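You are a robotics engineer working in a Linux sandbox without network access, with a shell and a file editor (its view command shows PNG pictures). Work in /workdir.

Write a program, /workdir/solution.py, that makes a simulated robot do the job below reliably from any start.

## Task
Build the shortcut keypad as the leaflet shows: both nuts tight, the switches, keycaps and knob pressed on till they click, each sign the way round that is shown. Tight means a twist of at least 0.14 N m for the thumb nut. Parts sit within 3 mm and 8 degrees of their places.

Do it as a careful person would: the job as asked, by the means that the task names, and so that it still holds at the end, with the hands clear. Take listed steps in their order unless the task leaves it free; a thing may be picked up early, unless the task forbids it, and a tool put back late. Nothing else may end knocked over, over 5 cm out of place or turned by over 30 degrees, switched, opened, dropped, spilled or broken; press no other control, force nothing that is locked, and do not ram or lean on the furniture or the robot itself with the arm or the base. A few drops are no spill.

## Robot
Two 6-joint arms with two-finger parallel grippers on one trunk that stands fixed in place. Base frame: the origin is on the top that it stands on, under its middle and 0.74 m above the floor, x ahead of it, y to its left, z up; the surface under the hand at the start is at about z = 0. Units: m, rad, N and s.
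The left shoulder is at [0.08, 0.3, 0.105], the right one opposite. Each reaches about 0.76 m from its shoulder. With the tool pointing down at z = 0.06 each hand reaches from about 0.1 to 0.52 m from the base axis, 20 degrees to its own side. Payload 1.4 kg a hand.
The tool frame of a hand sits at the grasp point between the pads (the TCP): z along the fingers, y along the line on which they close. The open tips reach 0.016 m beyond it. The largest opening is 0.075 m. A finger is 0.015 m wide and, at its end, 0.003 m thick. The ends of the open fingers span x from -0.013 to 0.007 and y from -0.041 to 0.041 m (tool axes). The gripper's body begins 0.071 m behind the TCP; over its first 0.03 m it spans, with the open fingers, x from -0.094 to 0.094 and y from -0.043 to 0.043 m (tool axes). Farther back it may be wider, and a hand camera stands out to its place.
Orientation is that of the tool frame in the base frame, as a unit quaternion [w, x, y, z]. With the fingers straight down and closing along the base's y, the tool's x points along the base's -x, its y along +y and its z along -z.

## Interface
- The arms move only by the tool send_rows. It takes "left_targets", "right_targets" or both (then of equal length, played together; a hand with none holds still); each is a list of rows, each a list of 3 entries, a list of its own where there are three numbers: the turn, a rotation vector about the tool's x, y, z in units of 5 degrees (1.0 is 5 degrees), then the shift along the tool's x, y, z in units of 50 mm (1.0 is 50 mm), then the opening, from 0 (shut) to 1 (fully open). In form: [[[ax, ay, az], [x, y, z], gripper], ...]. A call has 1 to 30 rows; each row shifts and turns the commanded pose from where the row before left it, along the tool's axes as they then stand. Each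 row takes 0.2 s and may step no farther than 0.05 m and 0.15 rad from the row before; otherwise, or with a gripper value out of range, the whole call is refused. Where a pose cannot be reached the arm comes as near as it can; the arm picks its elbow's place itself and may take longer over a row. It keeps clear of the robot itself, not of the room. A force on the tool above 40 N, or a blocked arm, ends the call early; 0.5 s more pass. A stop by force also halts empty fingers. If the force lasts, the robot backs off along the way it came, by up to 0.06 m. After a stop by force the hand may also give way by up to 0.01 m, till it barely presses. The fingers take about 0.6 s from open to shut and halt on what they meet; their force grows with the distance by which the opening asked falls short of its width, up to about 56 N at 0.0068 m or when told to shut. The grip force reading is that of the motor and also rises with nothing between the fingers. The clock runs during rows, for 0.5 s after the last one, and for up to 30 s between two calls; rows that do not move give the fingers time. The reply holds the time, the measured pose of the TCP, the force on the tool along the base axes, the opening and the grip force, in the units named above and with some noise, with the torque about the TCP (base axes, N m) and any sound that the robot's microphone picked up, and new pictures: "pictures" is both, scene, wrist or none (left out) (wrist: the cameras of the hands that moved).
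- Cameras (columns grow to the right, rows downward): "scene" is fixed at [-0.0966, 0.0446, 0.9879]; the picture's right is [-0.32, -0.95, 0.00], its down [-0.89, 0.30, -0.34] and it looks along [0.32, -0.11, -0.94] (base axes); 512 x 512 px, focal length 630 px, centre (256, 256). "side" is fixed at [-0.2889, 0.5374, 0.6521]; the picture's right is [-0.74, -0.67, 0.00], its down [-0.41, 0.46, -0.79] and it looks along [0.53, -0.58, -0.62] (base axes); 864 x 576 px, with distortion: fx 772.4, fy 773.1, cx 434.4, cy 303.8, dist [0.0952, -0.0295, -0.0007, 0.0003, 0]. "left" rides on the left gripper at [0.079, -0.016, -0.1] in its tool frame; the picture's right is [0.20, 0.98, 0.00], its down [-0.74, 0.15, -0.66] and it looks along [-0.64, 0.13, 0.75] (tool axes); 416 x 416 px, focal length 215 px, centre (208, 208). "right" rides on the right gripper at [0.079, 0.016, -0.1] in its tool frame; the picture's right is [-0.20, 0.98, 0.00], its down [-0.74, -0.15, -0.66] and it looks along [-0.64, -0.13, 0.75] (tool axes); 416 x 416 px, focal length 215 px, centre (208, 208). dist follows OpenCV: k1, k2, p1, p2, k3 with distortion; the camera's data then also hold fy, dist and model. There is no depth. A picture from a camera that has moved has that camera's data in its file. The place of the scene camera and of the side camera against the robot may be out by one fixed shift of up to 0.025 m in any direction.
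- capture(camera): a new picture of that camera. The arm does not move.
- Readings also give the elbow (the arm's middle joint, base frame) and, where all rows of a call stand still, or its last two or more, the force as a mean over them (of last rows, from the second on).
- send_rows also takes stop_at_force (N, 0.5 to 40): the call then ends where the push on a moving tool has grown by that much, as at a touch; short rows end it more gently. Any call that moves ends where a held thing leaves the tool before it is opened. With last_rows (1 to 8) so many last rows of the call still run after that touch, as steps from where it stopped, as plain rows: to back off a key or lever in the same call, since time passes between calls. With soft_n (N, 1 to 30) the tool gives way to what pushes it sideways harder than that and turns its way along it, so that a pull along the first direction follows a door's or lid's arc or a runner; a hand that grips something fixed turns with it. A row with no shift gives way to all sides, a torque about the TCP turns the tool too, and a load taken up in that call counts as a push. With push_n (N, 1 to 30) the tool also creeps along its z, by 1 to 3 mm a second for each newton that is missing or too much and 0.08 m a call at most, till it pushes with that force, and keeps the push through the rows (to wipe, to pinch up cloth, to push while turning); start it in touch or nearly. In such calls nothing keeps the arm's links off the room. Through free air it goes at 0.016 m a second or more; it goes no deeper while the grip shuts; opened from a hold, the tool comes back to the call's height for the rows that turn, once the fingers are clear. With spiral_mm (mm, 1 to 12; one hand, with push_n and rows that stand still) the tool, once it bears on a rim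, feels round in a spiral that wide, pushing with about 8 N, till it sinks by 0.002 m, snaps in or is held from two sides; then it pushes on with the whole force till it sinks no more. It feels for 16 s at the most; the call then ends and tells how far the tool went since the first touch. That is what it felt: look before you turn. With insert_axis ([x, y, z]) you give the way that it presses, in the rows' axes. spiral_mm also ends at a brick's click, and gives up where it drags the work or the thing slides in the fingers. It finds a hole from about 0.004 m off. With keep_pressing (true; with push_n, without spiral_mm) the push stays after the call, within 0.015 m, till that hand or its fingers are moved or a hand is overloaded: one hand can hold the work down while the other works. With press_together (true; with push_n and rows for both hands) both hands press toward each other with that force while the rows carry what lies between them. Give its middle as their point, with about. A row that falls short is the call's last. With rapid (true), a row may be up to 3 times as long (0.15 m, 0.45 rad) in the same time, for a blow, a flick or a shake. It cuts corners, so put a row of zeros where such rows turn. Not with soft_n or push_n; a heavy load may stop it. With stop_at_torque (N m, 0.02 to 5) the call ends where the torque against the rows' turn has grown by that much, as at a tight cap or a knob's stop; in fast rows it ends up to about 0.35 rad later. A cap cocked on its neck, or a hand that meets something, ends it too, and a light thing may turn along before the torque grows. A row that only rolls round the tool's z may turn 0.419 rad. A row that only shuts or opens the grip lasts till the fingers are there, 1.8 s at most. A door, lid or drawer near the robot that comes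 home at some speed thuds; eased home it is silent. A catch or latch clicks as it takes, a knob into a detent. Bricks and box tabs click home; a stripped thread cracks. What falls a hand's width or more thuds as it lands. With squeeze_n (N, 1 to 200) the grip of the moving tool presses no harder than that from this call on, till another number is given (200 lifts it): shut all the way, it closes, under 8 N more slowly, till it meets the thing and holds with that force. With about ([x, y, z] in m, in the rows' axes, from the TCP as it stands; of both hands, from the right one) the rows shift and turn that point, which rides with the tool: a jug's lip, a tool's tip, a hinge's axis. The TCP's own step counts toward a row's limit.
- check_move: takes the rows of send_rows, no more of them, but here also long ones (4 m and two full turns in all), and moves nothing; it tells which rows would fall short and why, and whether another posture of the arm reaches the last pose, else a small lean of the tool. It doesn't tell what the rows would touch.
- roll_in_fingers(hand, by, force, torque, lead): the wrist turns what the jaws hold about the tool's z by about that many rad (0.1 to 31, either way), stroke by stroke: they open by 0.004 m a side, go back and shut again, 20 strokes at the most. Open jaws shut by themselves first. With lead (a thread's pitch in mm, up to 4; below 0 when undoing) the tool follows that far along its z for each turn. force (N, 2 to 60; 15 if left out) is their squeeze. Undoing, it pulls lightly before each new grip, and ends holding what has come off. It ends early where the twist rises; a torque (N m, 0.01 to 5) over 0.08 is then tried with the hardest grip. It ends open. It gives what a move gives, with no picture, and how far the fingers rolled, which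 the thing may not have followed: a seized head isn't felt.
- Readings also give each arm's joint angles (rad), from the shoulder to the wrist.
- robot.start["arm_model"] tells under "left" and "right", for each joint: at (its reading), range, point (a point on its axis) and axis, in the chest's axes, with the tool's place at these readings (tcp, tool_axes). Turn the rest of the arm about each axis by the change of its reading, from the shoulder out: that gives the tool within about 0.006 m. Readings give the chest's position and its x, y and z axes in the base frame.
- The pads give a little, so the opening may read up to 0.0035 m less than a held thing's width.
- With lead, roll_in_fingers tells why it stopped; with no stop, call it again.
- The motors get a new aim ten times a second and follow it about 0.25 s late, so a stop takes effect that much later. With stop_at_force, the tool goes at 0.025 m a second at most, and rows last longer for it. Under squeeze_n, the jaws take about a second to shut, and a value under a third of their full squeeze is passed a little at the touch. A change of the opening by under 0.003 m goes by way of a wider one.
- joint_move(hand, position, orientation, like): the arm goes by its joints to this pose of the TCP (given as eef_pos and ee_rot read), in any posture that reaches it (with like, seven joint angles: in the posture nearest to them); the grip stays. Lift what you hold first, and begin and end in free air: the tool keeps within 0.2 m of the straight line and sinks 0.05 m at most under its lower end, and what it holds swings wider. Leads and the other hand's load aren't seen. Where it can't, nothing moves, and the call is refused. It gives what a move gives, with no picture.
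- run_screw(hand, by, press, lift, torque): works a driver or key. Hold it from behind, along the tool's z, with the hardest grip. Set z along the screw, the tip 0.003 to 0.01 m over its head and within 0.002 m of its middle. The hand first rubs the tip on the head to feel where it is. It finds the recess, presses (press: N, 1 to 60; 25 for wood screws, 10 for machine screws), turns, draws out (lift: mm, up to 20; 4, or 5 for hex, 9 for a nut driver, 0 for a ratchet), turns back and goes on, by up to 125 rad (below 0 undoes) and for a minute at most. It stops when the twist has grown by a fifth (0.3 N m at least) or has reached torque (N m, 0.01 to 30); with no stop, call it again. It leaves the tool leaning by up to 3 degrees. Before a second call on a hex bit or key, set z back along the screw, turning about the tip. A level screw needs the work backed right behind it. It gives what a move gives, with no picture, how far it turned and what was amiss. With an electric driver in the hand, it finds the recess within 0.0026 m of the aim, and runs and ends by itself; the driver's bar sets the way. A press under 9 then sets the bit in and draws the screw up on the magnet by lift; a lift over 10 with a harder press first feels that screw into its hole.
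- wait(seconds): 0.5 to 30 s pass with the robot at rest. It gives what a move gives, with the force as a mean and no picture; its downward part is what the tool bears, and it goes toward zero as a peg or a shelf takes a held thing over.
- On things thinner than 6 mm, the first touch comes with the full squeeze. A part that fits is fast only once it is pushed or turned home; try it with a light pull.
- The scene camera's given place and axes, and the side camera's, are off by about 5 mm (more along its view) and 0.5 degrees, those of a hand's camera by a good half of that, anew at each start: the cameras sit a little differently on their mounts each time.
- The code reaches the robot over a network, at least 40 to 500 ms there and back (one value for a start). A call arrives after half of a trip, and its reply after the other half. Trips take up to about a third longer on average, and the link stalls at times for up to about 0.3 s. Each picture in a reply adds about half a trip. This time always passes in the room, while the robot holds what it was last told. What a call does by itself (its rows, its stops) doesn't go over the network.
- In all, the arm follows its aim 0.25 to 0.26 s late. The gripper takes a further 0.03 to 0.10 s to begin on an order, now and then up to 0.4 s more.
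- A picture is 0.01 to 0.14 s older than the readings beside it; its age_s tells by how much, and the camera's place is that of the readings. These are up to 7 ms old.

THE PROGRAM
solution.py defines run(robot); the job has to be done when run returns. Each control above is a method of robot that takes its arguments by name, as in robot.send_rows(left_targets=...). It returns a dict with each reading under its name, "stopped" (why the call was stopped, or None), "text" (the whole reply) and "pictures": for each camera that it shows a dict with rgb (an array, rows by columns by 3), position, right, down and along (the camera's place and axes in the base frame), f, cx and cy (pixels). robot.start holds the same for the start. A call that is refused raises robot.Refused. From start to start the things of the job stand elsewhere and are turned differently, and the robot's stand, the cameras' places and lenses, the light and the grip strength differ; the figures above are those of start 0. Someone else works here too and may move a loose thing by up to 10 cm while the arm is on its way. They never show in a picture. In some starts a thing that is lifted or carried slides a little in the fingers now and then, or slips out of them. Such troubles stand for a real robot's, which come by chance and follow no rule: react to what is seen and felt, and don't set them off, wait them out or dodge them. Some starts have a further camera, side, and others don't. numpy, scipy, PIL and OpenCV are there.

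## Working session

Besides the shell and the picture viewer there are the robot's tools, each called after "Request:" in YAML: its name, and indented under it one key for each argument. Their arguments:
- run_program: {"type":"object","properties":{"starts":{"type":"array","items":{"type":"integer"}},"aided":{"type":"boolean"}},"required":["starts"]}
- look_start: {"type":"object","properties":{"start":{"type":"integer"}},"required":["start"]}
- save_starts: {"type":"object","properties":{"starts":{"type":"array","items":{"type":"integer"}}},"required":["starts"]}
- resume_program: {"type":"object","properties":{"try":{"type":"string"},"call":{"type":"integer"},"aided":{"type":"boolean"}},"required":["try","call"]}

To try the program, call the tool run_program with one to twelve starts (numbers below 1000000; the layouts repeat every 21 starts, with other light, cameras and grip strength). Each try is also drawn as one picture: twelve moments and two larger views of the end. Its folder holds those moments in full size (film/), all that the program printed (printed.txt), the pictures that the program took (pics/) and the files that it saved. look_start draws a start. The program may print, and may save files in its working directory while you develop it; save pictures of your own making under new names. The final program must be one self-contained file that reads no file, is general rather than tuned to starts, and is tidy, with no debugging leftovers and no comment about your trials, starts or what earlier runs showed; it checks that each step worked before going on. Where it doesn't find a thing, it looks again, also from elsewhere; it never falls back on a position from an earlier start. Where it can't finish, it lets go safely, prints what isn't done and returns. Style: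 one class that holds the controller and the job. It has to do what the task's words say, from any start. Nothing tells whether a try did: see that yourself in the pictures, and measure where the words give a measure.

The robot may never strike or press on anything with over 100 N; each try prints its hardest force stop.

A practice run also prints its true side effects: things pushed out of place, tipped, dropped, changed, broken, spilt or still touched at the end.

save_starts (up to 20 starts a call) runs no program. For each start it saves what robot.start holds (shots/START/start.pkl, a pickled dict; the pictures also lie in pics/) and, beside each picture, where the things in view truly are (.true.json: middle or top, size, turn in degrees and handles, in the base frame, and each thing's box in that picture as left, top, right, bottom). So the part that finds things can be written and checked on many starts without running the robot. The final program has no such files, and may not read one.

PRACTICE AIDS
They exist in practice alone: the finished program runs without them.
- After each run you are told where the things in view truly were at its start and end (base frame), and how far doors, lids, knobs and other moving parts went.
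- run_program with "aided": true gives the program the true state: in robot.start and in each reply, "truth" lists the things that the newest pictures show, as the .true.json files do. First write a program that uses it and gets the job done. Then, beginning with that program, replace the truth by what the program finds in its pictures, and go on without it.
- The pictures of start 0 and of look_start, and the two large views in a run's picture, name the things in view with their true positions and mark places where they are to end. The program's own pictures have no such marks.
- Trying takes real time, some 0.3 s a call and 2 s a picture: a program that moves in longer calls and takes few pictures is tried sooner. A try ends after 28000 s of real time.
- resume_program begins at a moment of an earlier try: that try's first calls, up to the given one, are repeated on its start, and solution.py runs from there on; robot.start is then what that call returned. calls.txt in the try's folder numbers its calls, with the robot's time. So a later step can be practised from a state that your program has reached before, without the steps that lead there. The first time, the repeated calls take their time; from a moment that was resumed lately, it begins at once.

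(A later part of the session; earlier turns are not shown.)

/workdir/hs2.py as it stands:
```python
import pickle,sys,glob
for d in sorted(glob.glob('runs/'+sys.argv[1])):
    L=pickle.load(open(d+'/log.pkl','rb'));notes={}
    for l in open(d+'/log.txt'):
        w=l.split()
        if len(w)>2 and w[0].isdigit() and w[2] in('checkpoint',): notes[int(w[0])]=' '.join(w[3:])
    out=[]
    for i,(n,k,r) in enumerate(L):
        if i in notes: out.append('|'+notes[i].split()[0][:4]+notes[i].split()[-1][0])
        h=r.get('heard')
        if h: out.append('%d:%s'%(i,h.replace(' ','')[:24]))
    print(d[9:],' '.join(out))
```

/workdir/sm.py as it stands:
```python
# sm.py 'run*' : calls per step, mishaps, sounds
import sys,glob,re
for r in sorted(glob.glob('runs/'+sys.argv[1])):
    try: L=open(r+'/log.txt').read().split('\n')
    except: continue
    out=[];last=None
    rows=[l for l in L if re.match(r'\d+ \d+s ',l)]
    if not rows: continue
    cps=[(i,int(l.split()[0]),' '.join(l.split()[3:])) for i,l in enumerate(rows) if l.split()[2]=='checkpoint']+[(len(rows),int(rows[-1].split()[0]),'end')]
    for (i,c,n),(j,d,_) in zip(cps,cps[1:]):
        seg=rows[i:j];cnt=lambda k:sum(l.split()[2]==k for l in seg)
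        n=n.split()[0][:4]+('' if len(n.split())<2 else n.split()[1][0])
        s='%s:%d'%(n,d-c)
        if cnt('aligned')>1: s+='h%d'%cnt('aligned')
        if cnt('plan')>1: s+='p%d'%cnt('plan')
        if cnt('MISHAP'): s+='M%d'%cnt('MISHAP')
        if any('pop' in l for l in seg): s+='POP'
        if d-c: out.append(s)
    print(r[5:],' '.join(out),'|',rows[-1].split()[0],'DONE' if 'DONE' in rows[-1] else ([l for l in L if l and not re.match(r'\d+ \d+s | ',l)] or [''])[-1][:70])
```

```bash
cd /workdir; cat lv.sh; python sm.py '059*'; python hs2.py '059*'
```

```text
#!/bin/sh
# lv.sh run [grep -v pattern]
for r in runs/$1; do echo "== $r"; grep -v -E "trim|^ |${2:-xxx}" $r/log.txt | sed 's/-0\.0/0/g; s/ 0\.0\b/ 0/g' | cut -c1-130; done
059_start130 boar:33 plat:33 firsn:118 secon:162p3M1 yells:126POP blues:40 reds:37 grees:31 brows:36 tealk:66p2 orank:41 purpk:35 pinkk:189 | 977 
059_start132 boar:38 plat:33 firsn:154p2 secon:106 yells:56p2 blues:38 reds:34 grees:49 brows:37 tealk:71p3 orank:76p2 purpk:35 pinkk:71h2p2 creak:622h38p7M4POP | 1450 
059_start136 boar:30 plat:26 firsn:113 secon:134p2 yells:41 blues:34 reds:41 grees:73p3 brows:37 tealk:30 orank:61p2 purpk:32 pinkk:57p2 creak:426h9p20M1POP | 1165 
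059_start137 boar:948h64p14M7 | 978 
059_start139 boar:29 plat:29 firsn:122 secon:463h19p4M3 yells:132POP blues:79p2 reds:33 grees:32 brows:247p12M3 tealk:48h2 orank:67p2M1 purpk:42h2 pinkk:52p2 creak:45p2 | 1450 
059_start140 boar:62h3 plat:31 firsn:133p2 secon:111 yells:153POP blues:39 reds:31 grees:145POP brows:39 tealk:68p3 orank:37 purpk:570h25p12M3POP | 1449 
059_start141 boar:52h3 plat:30 firsn:117 secon:166h3p2 yells:136POP blues:36 reds:44 grees:68p2 brows:48 tealk:75p3 orank:61p2 purpk:29 pinkk:89p3 creak:469h17p10M3POP | 1450 
059_start142 boar:140p4M1 plat:28 firsn:104 secon:141h3 yells:145POP blues:46 reds:36 grees:46 brows:37 tealk:58p2 orank:74p3 purpk:51h2 pinkk:29 creak:392h9p20M1POP | 1357 
059_start143 boar:30 plat:26 firsn:137p2 secon:116 yells:155POP blues:142POP reds:39 grees:166 brows:40 tealk:60p2 orank:38 purpk:32 pinkk:34 creak:404h17p10M2POP | 1449 
059_start144 boar:31 plat:26 firsn:111 secon:177p3 yells:145POP blues:34 reds:41 grees:32 brows:77p2M1 tealk:47h2 orank:45 purpk:36 pinkk:29 creak:510h17p19M2POP | 1371 
059_start145 boar:47h2 plat:67p2M1 firsn:111 secon:120 yells:46 blues:41 reds:55 grees:46 brows:69p2 tealk:34 orank:79p2 purpk:196M1 | 941 
059_start146 boar:25 plat:30 firsn:119 secon:153p3 yells:118POP blues:42 reds:48 grees:188h2 brows:73p2 tealk:41 orank:40 purpk:36 pinkk:69h2p2 creak:438h19p7M2POP | 1450 
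start130 |boarb |platp |firsn |secon |yells 408:snap 410:pop 452:snap |blues 539:snap |reds 576:snap |grees 607:snap |brows 643:snap |tealk 710:snap |orank 751:snap |purpk 786:snap |pinkk
start132 |boarb |platp |firsn |secon |yells 413:snap |blues 451:snap |reds 485:snap |grees 535:snap |brows 572:snap |tealk 644:snap |orank 720:snap |purpk 755:snap |pinkk 826:snap |creak 857:snap 859:pop
start136 |boarb |platp |firsn |secon |yells 371:snap |blues 405:snap |reds 446:snap |grees 519:snap |brows 555:snap |tealk 587:snap |orank 648:snap |purpk 680:snap |pinkk 737:snap |creak 778:snap 782:pop
start137 |boarb
start139 |boarb |platp |firsn |secon |yells 705:snap 710:pop 750:snap |blues 881:snap |reds 914:snap |grees 946:snap |brows 1192:snap |tealk 1242:snap |orank 1309:snap |purpk 1351:snap |pinkk 1403:snap |creak
start140 |boarb |platp |firsn |secon |yells 406:snap 408:pop 453:snap |blues 555:snap |reds 587:snap |grees 628:snap 631:pop 675:snap |brows 770:snap |tealk 840:snap |orank 877:snap |purpk 932:snap 934:pop
start141 |boarb |platp |firsn |secon |yells 428:snap 433:pop 473:snap |blues 564:snap |reds 608:snap |grees 676:snap |brows 724:snap |tealk 800:snap |orank 861:snap |purpk 890:snap |pinkk 979:snap |creak 1040:snap 1044:pop
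start142 |boarb |platp |firsn |secon |yells 477:snap 480:pop 529:snap |blues 631:snap |reds 667:snap |grees 713:snap |brows 749:snap |tealk 809:snap |orank 883:snap |purpk 934:snap |pinkk 963:snap |creak 1031:snap 1033:pop
start143 |boarb |platp |firsn |secon |yells 388:snap 394:pop 432:snap |blues 538:snap 541:pop 584:snap |reds 672:snap |grees 683:pop 708:snap 790:snap |brows 877:snap |tealk 939:snap |orank 977:snap |purpk 1009:snap |pinkk 1043:snap |creak 1073:snap 1075:pop
start144 |boarb |platp |firsn |secon |yells 412:snap 415:pop 456:snap |blues 550:snap |reds 591:snap |grees 623:snap |brows 700:snap |tealk 749:snap |orank 794:snap |purpk 830:snap |pinkk 859:snap |creak 916:snap 920:pop
start145 |boarb |platp |firsn |secon |yells 414:snap |blues 459:snap |reds 514:snap |grees 560:snap |brows 629:snap |tealk 664:snap |orank 743:snap |purpk
start146 |boarb |platp |firsn |secon |yells 385:snap 388:pop 426:snap |blues 513:snap |reds 561:snap |grees 575:pop 614:snap 696:snap |brows 823:snap |tealk 865:snap |orank 905:snap |purpk 941:snap |pinkk 1010:snap |creak 1078:snap 1083:pop 1155:pop
```

```bash
cd /workdir; ls runs/059_start130 runs/059_start145; ./lv.sh '059_start130' | awk '$1>=780' | head -40; ./lv.sh '059_start145' | awk '$1>=744' | head -40; cat hs3.py
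```

```text
runs/059_start130:
calls.txt
cp_blue_switch.pkl
cp_board.pkl
cp_brown_switch.pkl
cp_first_nut.pkl
cp_green_switch.pkl
cp_orange_keycap.pkl
cp_pink_keycap.pkl
cp_plate.pkl
cp_purple_keycap.pkl
cp_red_switch.pkl
cp_second_nut.pkl
cp_teal_keycap.pkl
cp_yellow_switch.pkl
film.png
log.pkl
log.txt
printed.txt
solution.py
state.pkl

runs/059_start145:
calls.txt
cp_blue_switch.pkl
cp_board.pkl
cp_brown_switch.pkl
cp_first_nut.pkl
cp_green_switch.pkl
cp_orange_keycap.pkl
cp_plate.pkl
cp_purple_keycap.pkl
cp_red_switch.pkl
cp_second_nut.pkl
cp_teal_keycap.pkl
cp_yellow_switch.pkl
film.png
log.pkl
log.txt
printed.txt
solution.py
state.pkl
== runs/059_start130
780 1223s keypad 0.51 [0.1 -0.3 0.2 0.1 0 -0.1] #90
785 1228s aligned [1.2 1.5 4.8 2.1 -2.1 -0.5] | z40-52 t3
786 1230s descend 3.6 4.0 4.0
786 1230s sunk [0.7 -0.2 -4.0 0.3 -0.7 -0.6] 6.2 | z32-43 t1
786 1230s eased [0.7 -0.2 -0.2 0.3 -0.7 -0.6] tool [-0.7 -0.2] ['snap'] | z32-43 t1
788 1233s left ['snap'] | z32-43 t0
788 1233s checkpoint pink keycap
814 1233s plan pink keycap True right False 12.4 4.0 27 [280.0 0]
816 1247s confirm pink keycap 0.01 [-3.1 -3.4 0.1] 0 #91 | z0-11 t0
826 1266s located pink keycap 0.54 [88.2 -214.8 -0.1] 0 | z0-11 t0
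977 1272s STUCK no hand can reach the pink keycap
977 1272s FAILED
== runs/059_start145
745 1102s left ['snap'] | z32-43 t0
745 1102s checkpoint purple keycap
750 1108s plan purple keycap True left True 4.0 0.00 3 [229.0 -61.3]
752 1114s keypad 0.47 [0.0 1.1 -0.1 0 0.2 0] #85
757 1120s descend 03 4.0 3.5
760 1124s confirm purple keycap 0.47 [3.2 0 0.3] 0 #86 | z0-11 t0
764 1128s felt -3.2 0.00 4.1 [0.2 -0.7]
767 1132s before 0.16 [-1.3 1.2 -1.3 -0.1 0 3.6] #87
768 1134s gap 0.20 [3.0 -0.6 3.2] | z0-11 t0
768 1134s MISHAP the fingers missed the purple keycap ['snap'] | z0-11 t0 [77.0 -199.0]
782 1160s located purple keycap 0.46 [59.2 -201.7 0] 0 | z0-11 t0
941 1166s STUCK no hand can reach the purple keycap
941 1166s FAILED
import pickle,sys,glob,numpy as np
d=glob.glob('runs/'+sys.argv[1])[0];lo,hi=map(int,sys.argv[2:4]);keys=sys.argv[4].split(',')
L=pickle.load(open(d+'/log.pkl','rb'));notes={}
for l in open(d+'/log.txt'):
    w=l.split()
    if len(w)>2 and w[0].isdigit(): notes.setdefault(int(w[0]),[]).append(w[2])
for i in range(lo,hi+1):
    n,k,r=L[i]
    if n!='send_rows': continue
    a='left' if 'left_targets' in k else 'right';p=np.array(r[a+'_eef_pos'])
    T=[t for t in r.get('truth') or [] if any(x in t['name'] for x in keys)]
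    if 'nut' in keys and T: T=[min(T,key=lambda t:np.linalg.norm(t['centre']-p))]
    T=['%s %d,%d z%d-%d t%d y%d'%(t['name'][:3],t['centre'][0]*1e3,t['centre'][1]*1e3,round(t['foot_top_z'][0]*1e3),round(t['foot_top_z'][1]*1e3),t['tilt'],t.get('yaw',t.get('turn',0))) for t in T]
    print(i,a[0],len(k[a+'_targets']),'%.0f,%.0f,%.0f'%tuple(p*1e3),'j%.0f'%np.degrees(r[a+'_joint angles'][6]),'F%d,%d,%d'%tuple(np.round(r[a+'_wrist_force'])),'T%.2f'%r[a+'_ft_torque'][2],'g%.1f/%d'%(r[a+'_finger_gap']*1e3,r[a+'_finger_force']),r.get('heard') or '','STOP' if r['stopped'] else '',';'.join(T),','.join(notes.get(i,[])))
```

```bash
cd /workdir; ./lv.sh '059_start143' | awk '$1>=660 && $1<=715'; ./lv.sh '059_start146' | awk '$1>=550 && $1<=620'; ./lv.sh '059_start140' | awk '$1>=905 && $1<=950'
```

```text
662 1270s load 0.41 [-0.5 -0.2 -1.2 0 0.2 -0.1] #58 | z56-72 t1
662 1270s keypad 0.38 [-0.1 -0.7 0.1 -0.4 -1.0 0] #59
663 1272s keypad 0.38 [-0.9 -0.7 0.2 0 0.4 0.1] #60
668 1278s aligned [0.2 0.3 5.0 1.2 -1.2 -0.4] | z29-47 t8
670 1282s bear 1.5 [2.1 2.2 0.3 0.6 -0.4 -0.4] 0.20
671 1285s bear 1 [2.0 1.5 -1.1 -0.2 -0.3 0] 0.40
672 1287s bear 11 [0.4 -1.3 -1.9 -0.6 -0.4 0.1] 12.8
673 1288s eased [1.5 1.1 -0.6 -0.4 -0.2 0] tool [-1.5 1.1] ['snap'] | z20-35 t1
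675 1292s left ['snap'] | z20-35 t0
675 1292s checkpoint green switch
677 1292s plan green switch True left True 3.6 0.00 2 [263.3 -7.1]
679 1296s keypad 0.43 [1.1 0.9 -0.3 -0.5 0.2 -0.1] #61
683 1303s descend 0.34 4.0 4.0
686 1310s confirm green switch 0.44 [-0.5 0.6 -0.1] 0 #62 | z0-16 t0
690 1315s felt -0.17 0.00 10.2 [-0.6 -4.0]
696 1323s before 0.41 [-1.5 1.0 0.6 -1.0 -1.2 0.7] #63
697 1325s gap 14.5 [1.5 -1.2 -0.6] | z0-16 t0
700 1332s load 0.37 [-0.8 -0.2 -1.5 0.1 0.1 -0.1] #64 | z57-73 t1
700 1332s keypad 0.45 [0.0 0.4 0.1 0.3 -0.6 0] #65
701 1334s keypad 0.37 [0.3 -1.1 0 0.7 0.8 -0.7] #66
704 1338s aligned [-0.1 -0.4 5.2 -1.9 -0.1 0.3] | z30-48 t9
706 1342s bear 1.5 [2.3 -1.6 0 -0.6 -0.3 0] 1.7
707 1345s bear 1 [1.3 -1.4 -1.9 0.1 0 0] 0.20
708 1347s bear 11 [-1.0 -0.3 -3.1 0 0.3 -0.1] 11.1
709 1348s eased [1.1 -1.2 -1.3 0 0 -0.1] tool [-1.2 1.1] ['snap'] | z20-36 t2
711 1352s left ['snap'] | z20-35 t0
711 1352s make_fast 1 2
712 1352s window left 35 8.1
714 1357s keypad 0.48 [-0.2 -2.0 -0.3 -0.2 -0.1 1.0] #67
558 902s aligned [-0.8 1.8 3.7 1.0 0.7 -0.6] | z28-46 t8
560 905s bear 1.5 [-2.0 2.9 0.7 0.6 0.6 -0.5] 1.7
561 907s bear 1 [-1.0 1.8 -2.9 0.1 0.3 -0.2] 0.50
562 910s bear 11 [0.6 0.3 -2.2 0.1 0 -0.2] 11.5
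563 910s eased [-0.8 1.4 -0.8 -0.1 0.2 -0.2] tool [-1.4 0.8] ['snap'] | z20-35 t1
565 913s left ['snap'] | z20-35 t0
565 913s checkpoint green switch
569 919s plan green switch True right True 4.7 0.00 2 [240.2 -88.7]
571 925s keypad 0.52 [0.2 -0.8 0.3 -0.1 -0.5 -0.4] #56
575 930s descend -1.2 4.0 5.4
578 936s confirm green switch 0.42 [3.4 0.7 -0.6] 0 #57 | z0-16 t0
585 944s short? ["row 1 (row 1: the arm would meet the robot's body; short by 0.003 m and 0 rad)"]
585 944s felt 3.0 6.0 3.7 [-2.1 -1.1]
592 951s before 0.48 [0.3 -0.9 -0.2 -0.7 -0.2 -0.2] #58
593 953s gap 14.4 [-0.3 0.2 0.3] | z0-16 t0
596 959s load 0.40 [-0.8 0.3 -2.0 -0.1 0.1 0.1] #59 | z53-69 t1
596 959s keypad 0.50 [-0.6 0.4 -0.4 -0.1 0 0] #60
597 960s keypad 0.48 [0.0 -0.2 0.1 0 0.1 -0.1] #61
599 963s aligned [-1.6 0 4.8 0.4 0.4 0.1] | z31-50 t10
601 966s bear 1.5 [5.9 5.0 1.5 1.0 -1.8 -0.3] 2.5
602 968s bear 1 [6.3 3.7 -0.2 0.3 -1.3 0] 0.90
603 970s bear 11 [-0.4 -0.4 1.4 -0.1 -0.7 0.2] 15.1
605 972s load 0.39 [-0.5 0.1 -0.7 0 0.1 0] #62 | z33-49 t1
606 974s keypad 0.48 [0.7 -0.2 0.1 0.8 -0.7 0.1] #63
610 978s aligned [-0.8 1.0 5.0 -1.2 1.8 -0.5] | z32-50 t8
612 981s bear 1.5 [-3.3 -1.7 -1.1 -1.3 0.8 -0.1] 0.90
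613 984s bear 1 [-2.3 -0.2 -2.8 -0.4 0 0] -0.10
614 985s bear 11 [-0.2 -0.4 -3.9 -0.4 -0.1 0] 11.9
615 986s eased [-2.3 -0.4 -3.1 -0.3 -0.2 0] tool [-2.3 0.4] ['snap'] | z20-35 t1
617 989s left ['snap'] | z20-35 t0
617 989s make_fast 1 2
618 989s window right 35 7.3
620 992s keypad 0.45 [-0.8 0.8 0.2 -0.8 0.6 0] #64
905 1255s descend 0.82 4.0 3.5
908 1260s confirm purple keycap 0.48 [2.3 0.7 -0.2] 0 #94 | z0-11 t0
912 1263s felt 1.4 0.00 6.0 [-1.6 -0.2]
915 1266s before 0.46 [-0.9 -0.8 0.7 0.2 0.2 -1.7] #95
916 1268s gap 17.2 [0.9 0.8 -0.7] | z0-11 t0
917 1269s light 3
919 1272s load 0.48 [0.5 0 1.1 0.1 -0.6 0.2] #96 | z56-67 t0
919 1272s keypad 0.47 [0.2 0.4 0.2 0.1 -0.1 0] #97
921 1275s keypad 0.46 [-0.1 0 0.2 0 0 0] #98
931 1283s aligned [-0.2 0.1 2.0 1.8 -2.0 0.1] | z37-49 t2
932 1284s descend 3.7 4.0 5.8
932 1284s sunk [-0.6 0 -4.3 1.8 -1.9 0.1] 6.9 | z31-43 t2
932 1284s eased [-0.6 0 -0.5 1.8 -1.9 0.1] tool [0.6 0] ['snap'] | z31-43 t2
934 1287s left ['snap', 'pop'] | z32-43 t0
934 1287s make_fast 1 0
937 1289s keypad 0.47 [0.1 -0.2 0.6 -0.2 -0.5 0] #99
941 1293s descend 0.98 4.0 4.4
944 1297s pressed purple keycap True 7 ['snap', 'pop']
947 1299s keypad 0.46 [-0.7 0.4 0.5 0.2 0.4 0.1] #100
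```

```bash
cd /workdir; python hs3.py 059_start143 676 686 switch; python hs3.py 059_start146 569 577 switch; python hs3.py 059_start140 919 936 purple;  python hs3.py 059_start145 758 770 purple
```

```text
679 l 7 264,-20,75 j-31 F0,-1,0 T0.00 g22.2/0   swi 267,-1 z21-25 t0 y-92;red 270,59 z20-35 t0 y-92;blu 269,35 z20-35 t0 y-92;yel 268,11 z20-35 t0 y178;gre 260,384 z0-16 t0 y23;bro 247,265 z0-16 t0 y176 keypad
680 l 2 264,-22,52 j-31 F0,-1,1 T-0.01 g22.2/0   swi 267,-1 z21-25 t0 y-92;red 270,59 z20-35 t0 y-92;blu 269,35 z20-35 t0 y-92;yel 268,11 z20-35 t0 y178;gre 260,384 z0-16 t0 y23;bro 247,265 z0-16 t0 y176 trim
681 l 1 263,-22,51 j-31 F0,-1,1 T-0.05 g22.2/0   swi 267,-1 z21-25 t0 y-92;red 270,59 z20-35 t0 y-92;blu 269,35 z20-35 t0 y-92;yel 268,11 z20-35 t0 y178;gre 260,384 z0-16 t0 y23;bro 247,265 z0-16 t0 y176 trim
682 l 1 262,-23,51 j-31 F0,0,0 T0.00 g22.2/0   swi 267,-1 z21-25 t0 y-92;red 270,59 z20-35 t0 y-92;blu 269,35 z20-35 t0 y-92;yel 268,11 z20-35 t0 y178;gre 260,384 z0-16 t0 y23;bro 247,265 z0-16 t0 y176 trim
683 l 6 262,-21,41 j-31 F-1,2,4 T0.04 g22.1/0 pop  swi 267,-1 z21-25 t0 y-92;red 270,59 z20-35 t0 y-92;blu 269,35 z20-35 t0 y-92;yel 268,11 z20-35 t0 y178;gre 260,384 z0-16 t0 y23;bro 247,265 z0-16 t0 y176 descend
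684 l 3 262,-18,59 j-31 F1,0,-2 T0.00 g21.8/0   swi 267,-1 z21-25 t0 y-92;red 270,59 z20-35 t0 y-92;blu 269,35 z20-35 t0 y-92;yel 268,11 z20-35 t0 y178;gre 260,384 z0-16 t0 y23;bro 247,265 z0-16 t0 y176 
686 l 19 263,386,60 j-80 F0,0,1 T-0.02 g30.0/0   swi 267,-1 z21-25 t0 y-92;red 270,59 z20-35 t0 y-92;blu 269,35 z20-35 t0 y-92;yel 268,11 z20-35 t0 y178;gre 260,384 z0-16 t0 y23;bro 247,265 z0-16 t0 y176 confirm
571 r 21 240,-91,72 j-31 F1,0,0 T0.01 g22.3/0   swi 239,-77 z21-25 t0 y-94;red 243,-17 z20-35 t0 y86;blu 242,-41 z20-35 t0 y176;yel 240,-65 z20-35 t0 y-94;gre 157,160 z0-16 t0 y171;bro 201,203 z0-16 t0 y-3 keypad
572 r 1 239,-90,53 j-30 F0,-1,2 T0.04 g22.3/0   swi 239,-77 z21-25 t0 y-94;red 243,-17 z20-35 t0 y86;blu 242,-41 z20-35 t0 y176;yel 240,-65 z20-35 t0 y-94;gre 157,160 z0-16 t0 y171;bro 201,203 z0-16 t0 y-3 trim
573 r 1 239,-90,53 j-31 F0,0,0 T0.01 g22.3/0   swi 239,-77 z21-25 t0 y-94;red 243,-17 z20-35 t0 y86;blu 242,-41 z20-35 t0 y176;yel 240,-65 z20-35 t0 y-94;gre 157,160 z0-16 t0 y171;bro 201,203 z0-16 t0 y-3 trim
574 r 1 238,-90,53 j-31 F2,0,0 T0.01 g22.3/0   swi 239,-77 z21-25 t0 y-94;red 243,-17 z20-35 t0 y86;blu 242,-41 z20-35 t0 y176;yel 240,-65 z20-35 t0 y-94;gre 157,160 z0-16 t0 y171;bro 201,203 z0-16 t0 y-3 trim
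575 r 6 237,-92,43 j-31 F0,-1,5 T0.00 g22.3/0 pop  swi 239,-77 z21-25 t0 y-94;red 243,-17 z20-35 t0 y86;blu 242,-41 z20-35 t0 y176;yel 240,-65 z20-35 t0 y-94;gre 157,160 z0-16 t0 y171;bro 201,203 z0-16 t0 y-3 descend
576 r 3 238,-93,67 j-31 F0,-1,-1 T0.02 g22.3/0   swi 239,-77 z21-25 t0 y-94;red 243,-17 z20-35 t0 y86;blu 242,-41 z20-35 t0 y176;yel 240,-65 z20-35 t0 y-94;gre 157,160 z0-16 t0 y171;bro 201,203 z0-16 t0 y-3 
919 l 13 259,12,76 j-40 F0,0,1 T-0.03 g17.2/31   pur 260,15 z56-67 t0 y-102 load,keypad
920 l 1 259,12,75 j-41 F0,0,2 T0.00 g17.8/6   pur 260,15 z54-66 t0 y-102 
921 l 2 258,13,59 j-41 F0,0,0 T0.01 g17.7/6   pur 259,16 z38-49 t0 y-102 keypad,trim
922 l 1 257,15,57 j-41 F1,0,-1 T-0.03 g17.7/6   pur 257,18 z36-47 t0 y-102 trim
923 l 1 255,13,58 j-40 F2,0,-1 T0.01 g17.7/6   pur 256,16 z36-47 t0 y-102 trim
924 l 1 257,13,61 j-41 F0,0,0 T0.02 g17.7/6   pur 257,15 z39-51 t1 y-102 trim
925 l 1 258,13,60 j-40 F0,-1,1 T0.00 g17.7/6   pur 257,15 z38-50 t1 y-102 trim
926 l 1 256,16,56 j-41 F1,-2,2 T-0.01 g17.7/6   pur 256,18 z35-46 t0 y-102 trim
927 l 1 257,14,57 j-41 F2,-3,1 T0.02 g17.7/6   pur 257,16 z36-47 t1 y-102 trim
928 l 1 258,14,57 j-41 F1,-1,0 T0.02 g17.7/6   pur 257,16 z36-48 t1 y-102 trim
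929 l 1 256,17,59 j-41 F0,-1,2 T0.00 g17.7/6   pur 256,18 z38-49 t2 y-102 trim
930 l 1 257,15,58 j-41 F0,0,-1 T0.00 g17.7/6   pur 257,17 z37-49 t2 y-102 trim
931 l 1 257,15,59 j-41 F0,-1,0 T0.04 g17.7/6   pur 257,16 z37-49 t2 y-102 aligned
932 l 4 257,15,52 j-40 F-1,0,6 T-0.01 g17.7/6 snap  pur 257,16 z31-43 t2 y-102 descend,sunk,eased
933 l 1 255,17,46 j-41 F0,1,0 T-0.04 g27.8/0   pur 257,16 z32-43 t0 y-102 
934 l 2 253,22,59 j-41 F0,0,0 T0.02 g27.8/0 pop  pur 257,16 z32-43 t0 y-102 left,make_fast
758 l 3 245,-53,78 j-28 F-1,3,-1 T0.02 g0.1/0   pur 89,-122 z0-11 t0 y-67 
760 l 10 89,-124,66 j16 F0,0,1 T0.01 g32.9/0   pur 89,-122 z0-11 t0 y-67 confirm
762 l 1 89,-125,45 j20 F0,-1,0 T0.01 g32.9/0   pur 79,-186 z0-11 t0 y-71 trim
763 l 1 90,-126,34 j20 F0,-2,0 T0.01 g32.9/0   pur 77,-199 z0-11 t0 y-72 
764 l 6 90,-126,28 j20 F-1,-2,4 T0.00 g32.9/0   pur 77,-199 z0-11 t0 y-72 felt
765 l 3 89,-122,31 j20 F0,-1,-1 T-0.02 g32.9/0   pur 77,-199 z0-11 t0 y-72 trim
766 l 1 89,-124,32 j20 F-1,0,0 T0.00 g32.9/0   pur 77,-199 z0-11 t0 y-72 trim
767 l 2 89,-124,32 j20 F0,0,0 T0.01 g32.9/0   pur 77,-199 z0-11 t0 y-72 before
768 l 1 89,-126,34 j20 F0,-1,0 T0.01 g0.2/10   pur 77,-199 z0-11 t0 y-72 gap,MISHAP
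769 l 1 90,-126,35 j20 F0,0,0 T-0.04 g28.0/0   pur 77,-199 z0-11 t0 y-72 
770 l 2 91,-124,59 j20 F-1,1,-1 T-0.02 g28.0/0   pur 77,-199 z0-11 t0 y-72 
```

```bash
cd /workdir; cat src/30_camera.py | sed -n 1,120p
```

```text
    # ------------------------------------------------------------------ pictures

    def make_view(self, arm):
        view = Record(arm=arm, image=np.asarray(self.reply['pictures'][arm.name]['rgb'], np.float32),
                      joints=arm.link.copy(), gap=arm.gap)
        self.place_view(view)
        return view

    def place_view(self, view):
        """Works out where a picture was taken from, and which of its pixels the gripper leaves free."""
        arm = view.arm
        view.tool = self.tool(arm, view.joints)
        view.camera = view.tool @ twist(arm.errors[3]) @ arm.mount
        view.free = np.zeros(view.image.shape[:2], np.uint8)
        view.free[3:int(0.69 * len(view.free)), 3:-3] = 1
        for side, pair in itertools.product((-1, 1), zip(FINGER_SECTIONS, FINGER_SECTIONS[1:])):
            corners = [[x, side * (view.gap / 2 + y), z] for z, low, high, thick in pair
                       for x in (low - MM, high + MM) for y in (-0.6 * MM, thick + MM)]
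            self.cover(view, carry(view.tool, np.array(corners) + [0, 0, MM]))

    @staticmethod
    def project(view, points):
        seen = carry(inv(view.camera), points) @ view.arm.lens.T
        return seen[..., :2] / np.maximum(seen[..., 2:], 1e-3)

    def cover(self, view, points):
        hull = cv2.convexHull(self.project(view, points).clip(-2000, 2000).astype(np.float32))
        cv2.fillConvexPoly(view.free, hull.round().astype(np.int32), 0)

    @staticmethod
    def flatten(view, plane, size, pixel):
        """The picture as if seen from straight above a plane (rows along y), and each pixel's worth."""
        width, height = size
        to_plane = np.array([[pixel, 0, -pixel * (width - 1) / 2], [0, pixel, -pixel * (height - 1) / 2],
                             [0, 0, 0], [0, 0, 1]])
        to_camera = (inv(view.camera) @ plane @ to_plane)[:3]
        warp = view.arm.lens @ to_camera
        image = cv2.warpPerspective(view.image, warp, size, flags=cv2.WARP_INVERSE_MAP | cv2.INTER_CUBIC)
        free = cv2.warpPerspective(view.free, warp, size, flags=cv2.WARP_INVERSE_MAP | cv2.INTER_NEAREST)
        columns, rows = np.arange(width, dtype=np.float32), np.arange(height, dtype=np.float32)[:, None]
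        x, y, z = (a * columns + b * rows + c for a, b, c in to_camera.astype(np.float32))
        distance = np.sqrt(x * x + y * y + z * z)
        above = (inv(plane) @ view.camera)[2, 3]
        return image, free * (z > 0) * (distance < 0.45) * np.float32(above * 0.25 ** 2) / distance ** 3

    def find_edges(self, view, points, tangents, reach):
        """For points of a model: how far off the best edge lies, along which normal, and how clear it is."""
        pixels = self.project(view, points)
        along = unit(self.project(view, points + 1e-4 * tangents) - pixels)
        normals = np.c_[along[:, 1], -along[:, 0]]
        offsets = np.arange(-reach - 1, reach + 1.01, 0.25)
        grid = pixels[:, None] + normals[:, None] * offsets[:, None]
        profile = sum(cv2.remap(view.image, (grid + shift * along[:, None]).astype(np.float32), None,
                                cv2.INTER_CUBIC) for shift in (-0.8, 0, 0.8)) / 3
        slope, offsets = norm(profile[:, 4:] - profile[:, :-4], axis=2), offsets[3:-3]
        before, middle, after = slope[:, :-2], slope[:, 1:-1], slope[:, 2:]
        merit = (middle >= before) * (middle > after) * np.sqrt(middle) * np.exp(-0.5 * (offsets / reach) ** 2)
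        best = np.arange(len(points)), merit.argmax(1)
        fraction = (before - after)[best] / np.minimum((before - 2 * middle + after)[best], -1e-6) / 2
        weight = (merit[best] > 0) * middle[best] / (middle[best] + 10)
        return offsets[best[1]] + 0.25 * fraction.clip(-1, 1), normals, weight

    def visible(self, view, shape, poses):
        """The pixels of a shape's edge points at these poses, and which of them the camera can see."""
        pixels = self.project(view, carry(poses, shape[:, :3])).clip(0, len(view.free) - 1)
        column, row = np.moveaxis(pixels.round().astype(int), -1, 0)
        sight = (inv(poses) @ view.camera)[..., None, :3, 3] - shape[:, :3]
        outline = (sight * shape[:, 6:9]).sum(-1) * (sight * shape[:, 9:]).sum(-1) < 0
        return pixels, outline & (view.free[row, column] > 0)

    def score(self, views, shape, poses, blur=1.0):
        """How well a shape's edges lie on the pictures' edges at each of the poses, from 0 to 1."""
        total, count = 0.0, 0.05 * len(shape)
        for view in views:
            smooth = cv2.GaussianBlur(view.image, (0, 0), blur) * blur
            pixels, seen = self.visible(view, shape, poses)
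            along = unit(self.project(view, carry(poses, shape[:, :3] + 1e-4 * shape[:, 3:6])) - pixels)
            down, right = (cv2.remap(slope, pixels.astype(np.float32), None, cv2.INTER_LINEAR)
                           for slope in np.gradient(smooth, axis=(0, 1)))
            across = norm(right * along[..., 1:] - down * along[..., :1], axis=-1)
            aslant = norm(right * along[..., :1] + down * along[..., 1:], axis=-1)
            total = total + (seen * np.sqrt(across / (across + 2 * aslant + 4))).sum(-1)
            count = count + seen.sum(-1)
        return (total / count) ** 2

    def search(self, views, shape, poses, spread, blur=1.0):
        """Fits a shape from the best of many rough poses; gives the pose and its score."""
        scores = np.concatenate([self.score(views, shape, part, blur)
                                 for part in np.array_split(poses, len(poses) // 2000 + 1)])
        fits = np.array([self.track(views, shape, poses[i], spread, (3, 2, 1.5, 1.5)) for i in np.argsort(-scores)[:3]])
        scores = self.score(views, shape, fits, 0.7)
        return fits[scores.argmax()], scores.max()

    def track(self, views, shape, pose, spread, reaches):
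        """Fits a shape's edges to the pictures.  The spread (mm and degrees, in the shape's frame) says how
        far the pose may be off."""
        spread = np.asarray(spread) * np.repeat([MM, DEG], 3)
        change = np.zeros(6)
        for reach in reaches:
            slopes, offsets, weights, now = [], [], [], pose @ twist(change * spread)
            for view in views:
                seen = self.visible(view, shape, now)[1]
                if seen.sum() < 4:
                    continue
                offset, normals, weight = self.find_edges(
                    view, carry(now, shape[seen, :3]), shape[seen, 3:6] @ now[:3, :3].T, reach)
                nudged = pose @ twist((change + 1e-3 * np.eye(7, 6, -1)) * spread)
                moved = (self.project(view, carry(nudged, shape[seen, :3])) * normals).sum(-1)
                slopes.append((moved[1:] - moved[0]).T / 1e-3)
                offsets.append(offset)
                weights.append(weight)
            if not slopes:
                return pose
            slope, offset, weight = np.vstack(slopes), np.concatenate(offsets), np.concatenate(weights)
            step, scale = np.zeros(6), 0.25 * reach
            for _ in range(4):
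                trust = weight / (scale ** 2 + (offset - slope @ step) ** 2)
                step = np.linalg.solve(slope.T @ (slope * trust[:, None]) + np.eye(6),
                                       slope.T @ (trust * offset) - change)
```

```bash
cd /workdir; awk '$1>=900 && $1<=934' runs/059_start140/log.txt | grep -E "trim|short" | cut -c1-150; ./lv.sh '059_start143' | awk '$1>=715 && $1<=800' | grep -E "pressed|make_fast|loosen"; ./lv.sh '059_start146' | awk '$1>=617 && $1<=710' | grep -E "pressed|make_fast|loosen"
```

```text
904 1254s   trim [-0.5 0.2 -0.0 -9.3] [0.0 -0.0 0.0 0.0 0.0 0.0] [7.1 -18.0 8.8 -6.9 10.8 -7.3]
910 1261s   trim [1.4 -0.0 2.0 4.0] [0.0 0.0 0.0 0.0 0.0 0.0] [-4.5 2.1 6.1 -9.9 4.0 7.7]
913 1264s   trim [2.4 -0.8 2.5 1.0] [-0.0 -4.0 -6.5 0.0 0.0 0.0] [-2.2 -9.1 -7.7 1.5 3.4 -0.4]
914 1265s   trim [0.4 0.5 0.6 0.4] [0.0 0.0 0.0 0.0 0.0 0.0] [-3.7 -12.1 -1.7 -3.1 1.2 -0.9]
921 1275s   trim [-1.8 0.1 -0.0 -4.9] [4.3 -13.8 4.2 0.0 0.0 0.0] [5.6 -16.2 5.1 -1.9 1.3 0.1]
922 1276s   trim [-0.4 -1.8 -0.0 -4.3] [3.7 -13.6 -4.9 0.0 0.0 0.0] [7.4 -24.1 -0.6 -0.3 0.0 -0.2]
923 1276s   trim [1.3 -0.1 -0.0 1.9] [-3.1 -13.5 -3.3 0.0 0.0 0.0] [2.0 -29.2 -11.8 4.2 -1.7 -1.5]
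924 1277s   trim [0.5 0.6 -0.0 1.5] [-2.2 -0.0 0.0 0.0 0.0 0.0] [-4.8 -25.1 -15.9 7.3 1.5 0.9]
925 1278s   trim [0.1 0.9 -0.0 -1.1] [-1.5 -11.6 2.5 0.0 0.0 0.0] [-5.4 -7.8 -10.0 9.3 0.2 -1.7]
926 1279s   trim [1.2 -1.8 0.0 -1.4] [-0.0 -15.0 -8.4 0.0 0.0 0.0] [-5.3 -18.6 -8.2 7.1 0.5 0.4]
927 1280s   trim [-0.2 0.1 -0.0 -0.5] [0.0 -17.7 0.0 0.0 0.0 0.0] [-5.5 -20.9 -17.4 15.4 -1.5 0.6]
928 1281s   trim [-0.2 0.4 -0.0 -1.3] [0.0 -17.5 1.8 0.0 0.0 0.0] [-4.7 -29.9 -5.1 5.7 1.3 0.0]
929 1281s   trim [1.2 -2.6 -0.0 -1.6] [0.0 -0.0 -10.7 0.0 0.0 0.0] [-4.1 -22.3 -13.0 8.5 0.3 0.2]
930 1282s   trim [0.5 -1.2 -0.0 -1.4] [0.0 -9.5 -4.7 0.0 0.0 0.0] [-4.1 -7.2 -19.2 8.5 0.5 0.1]
724 1375s loosen 130.0 20.5 None
745 1410s loosen 130.0 19.6 None
756 1428s pressed green switch True 3 ['snap']
768 1446s pressed yellow switch True 3 ['snap']
779 1462s pressed blue switch True 3 ['snap']
793 1489s pressed red switch True 4 ['snap', 'snap']
617 989s make_fast 1 2
633 1010s loosen 130.0 20.6 None
653 1039s loosen 130.0 20.6 None
666 1054s pressed green switch True 3 ['snap']
678 1068s pressed yellow switch True 3 ['snap']
690 1081s pressed blue switch True 3 ['snap']
699 1092s pressed red switch True 4 ['snap', 'snap']
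```

```bash
cd /workdir; ./lv.sh '059_start137' | head -90
```

```text
== runs/059_start137
30 72s checkpoint board
32 72s plan board True right True 0.89 0.00 2 [243.7 -76.7]
37 106s short? ['row 12 (row 12: joint 6 at its end (1 is at the shoulder); short by 0.014 m and 0.017 rad)']
37 106s keypad 0.47 [-0.5 -0.1 1.0 -0.1 0.1 0] #0
38 108s studs [0.0 -0.4 -1.0 -1.0 0 0] 0.39 #1
38 108s studs [-0.3 0.3 0 0 0 0] #2
40 111s confirm board 0.42 [-2.0 -0.4 2.7] 0 #3 | z10-28 t0
46 117s felt -0.31 0.00 5.9 [-2.5 -1.7]
51 121s before 0.43 [0.5 0.7 -1.6 0.1 -0.1 -0.2] #4
52 124s gap 10.6 [-0.4 -0.7 1.7] | z10-28 t0
55 127s load 0.45 [0.0 -0.2 0 -1.0 -0.9 -0.1] #5 | z56-75 t0
66 137s aligned [-0.5 1.9 4.2 3.5 0.7 0.1] | z41-63 t2
67 138s descend 0.39 4.0 3.6
67 138s sunk [0.5 1.6 -0.7 2.0 0.3 -0.1] 32.6 | z37-55 t0
69 140s load 0.44 [-0.2 0.2 -0.3 1.7 1.6 -0.1] #6 | z36-62 t3
74 145s aligned [-0.4 1.1 5.1 1.8 0.1 0.7] | z41-65 t2
75 147s descend -0.22 4.0 4.7
75 147s sunk [0.3 -0.1 -0.2 0.4 -0.3 0.8] 32.4 | z37-55 t0
77 149s load 0.46 [0 -0.3 0.2 0.1 0.2 0.2] #7 | z39-62 t1
80 152s aligned [-0.7 1.8 7.2 1.9 0 0.3] | z44-64 t2
81 153s descend -0.24 4.0 4.2
81 153s sunk [-0.1 0.1 -0.2 -0.4 -0.6 0.2] 32.4 | z37-55 t1
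83 155s load 0.46 [0 -0.2 0.2 -0.7 0.2 -0.1] #8 | z39-61 t1
87 159s aligned [-0.7 1.9 6.9 1.8 -0.1 0.4] | z43-65 t1
88 161s descend -0.13 4.0 5.5
88 161s sunk [0.4 0.2 -0.4 0 -0.6 0.3] 32.5 | z37-55 t1
90 163s load 0.46 [0 -0.2 0.1 -0.1 0 0.1] #9 | z37-61 t2
93 166s aligned [-0.5 2.0 6.5 1.7 -0.1 0.5] | z44-64 t1
94 167s descend 0.04 4.0 4.5
94 167s sunk [0.5 0.2 -0.5 -0.1 -0.7 0.5] 32.6 | z36-55 t1
96 169s load 0.46 [0 -0.3 0.3 0.6 0.2 0] #10 | z37-61 t2
98 171s aligned [-0.7 1.8 6.2 1.5 0 0.1] | z43-64 t1
99 173s descend 0.01 4.0 4.2
99 173s sunk [0.0 0 -0.4 -0.3 -0.4 -0.1] 32.7 | z37-55 t1
101 174s load 0.46 [0 -0.2 0.3 -0.4 0.4 0] #11 | z37-61 t2
107 180s aligned [-0.2 1.3 5.3 1.5 -0.1 0.3] | z42-63 t1
108 182s descend 0.02 4.0 4.1
108 182s sunk [0.1 -0.3 -0.4 0 -0.5 0.4] 32.5 | z37-55 t1
110 183s load 0.46 [0 -0.2 0.1 -0.2 0 0] #12 | z37-61 t2
118 190s aligned [-0.9 1.3 5.3 1.6 -0.1 0.1] | z43-62 t1
120 193s descend -0.17 6.5 6.1
120 193s sunk [-1.2 0.8 -0.5 -0.7 -0.6 0.1] 33.0 | z36-56 t2
122 195s load 0.45 [0.0 -0.3 0.1 1.2 -1.1 -0.1] #13 | z39-62 t2
132 204s aligned [-0.7 2.2 6.7 1.4 0.4 0.2] | z44-64 t1
133 206s descend 0.40 4.0 5.2
133 206s sunk [-0.6 0.5 -0.9 -0.5 0.1 0] 32.7 | z37-55 t0
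135 208s load 0.46 [0 -0.2 0.2 -1.2 0.8 0] #14 | z36-61 t2
146 217s aligned [-0.9 2.4 6.1 1.8 -0.1 0] | z43-64 t1
148 220s descend -0.11 6.5 5.9
148 220s sunk [-0.8 1.4 -0.5 -0.6 -0.5 0] 32.4 | z36-56 t2
150 222s load 0.46 [-0.1 0.1 -0.1 1.1 0.5 -0.3] #15 | z39-62 t2
153 225s aligned [-0.7 1.6 6.7 1.4 -0.1 0.2] | z43-65 t2
154 227s descend 06 4.0 4.8
154 227s sunk [-0.1 -0.5 -0.4 -0.7 -0.6 0.1] 32.4 | z37-55 t1
156 229s load 0.46 [0 -0.3 0.3 -0.3 0 0.3] #16 | z37-60 t1
167 238s aligned [-0.6 0.3 3.9 1.8 0 0.1] | z41-62 t1
168 240s descend 0.05 4.0 4.3
168 240s sunk [-0.1 -0.5 -0.5 0.7 -0.3 0] 33.0 | z37-55 t0
170 242s load 0.46 [0 0 0.1 -0.5 0.1 -0.1] #17 | z40-63 t1
176 248s aligned [-0.7 1.4 6.8 1.8 0.1 0.2] | z44-64 t1
177 249s descend 0.18 4.0 4.6
177 249s sunk [0.3 -0.7 -0.6 -0.4 -0.4 0.1] 32.3 | z36-56 t1
179 251s load 0.45 [0 -0.1 0.1 -0.8 0 0.1] #18 | z37-61 t2
190 261s aligned [0.0 1.0 4.3 1.6 -0.1 0.1] | z42-61 t0
191 262s descend 0.05 4.0 4.8
191 262s sunk [0.3 -0.2 -0.5 0.3 -0.4 0.1] 32.9 | z36-56 t1
193 264s load 0.46 [0 -0.2 0.3 0.7 0.2 0] #19 | z39-63 t2
197 268s aligned [-0.6 1.2 4.5 1.3 -0.2 0.1] | z42-61 t0
198 270s descend 0.14 4.0 3.7
198 270s sunk [0.1 0.3 -0.5 -0.2 -0.6 0] 32.4 | z37-56 t1
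200 272s load 0.46 [0 -0.2 0 -0.7 -0.2 0] #20 | z38-61 t2
211 281s aligned [-0.6 0.6 4.2 1.6 -0.2 0.2] | z42-60 t0
212 283s descend 07 4.0 6.2
212 283s sunk [-0.3 -0.9 -0.6 0.5 -0.5 0.2] 32.7 | z36-56 t1
214 285s load 0.47 [0.0 -0.1 0.2 0.2 0 -0.1] #21 | z39-62 t2
214 285s MISHAP the board does not go in [] | z39-62 t2 [239.0 -79.0]
223 300s plan board True right True 4.5 1.00 2 [243.6 -75.9]
225 304s keypad 0.33 [5.3 2.2 -5.2 0.7 -0.3 0] #22
226 306s studs [-1.6 -0.4 -0.7 0 -1.2 -1.1] -5.7 #23
226 306s studs [-0.1 0 -0.1 0 0 0] #24
228 313s confirm board 0.24 [-2.1 2.4 5.4] 0 #25 | z0-60 t13
241 338s located board 0.42 [200.4 92.2 15.5] 0 | z0-60 t13
245 349s plan board True right True 5.7 2.0 2 [246.2 -78.5]
247 353s keypad 0.37 [4.9 -1.3 -1.6 -0.1 1.4 1.0] #26
248 355s studs [0.8 -0.3 -1.2 -0.9 -0.3 0.3] -8.5 #27
248 355s studs [0.2 0.1 0 0 0 0] #28
250 362s confirm board 0.50 [3.1 1.0 5.9] 0 #29 | z0-60 t13
255 372s plan board True left False 8.3 1.0 2 [240.0 180.0]
257 376s confirm board 0.47 [-2.3 -1.5 0.1] 0 #30 | z0-60 t13
```

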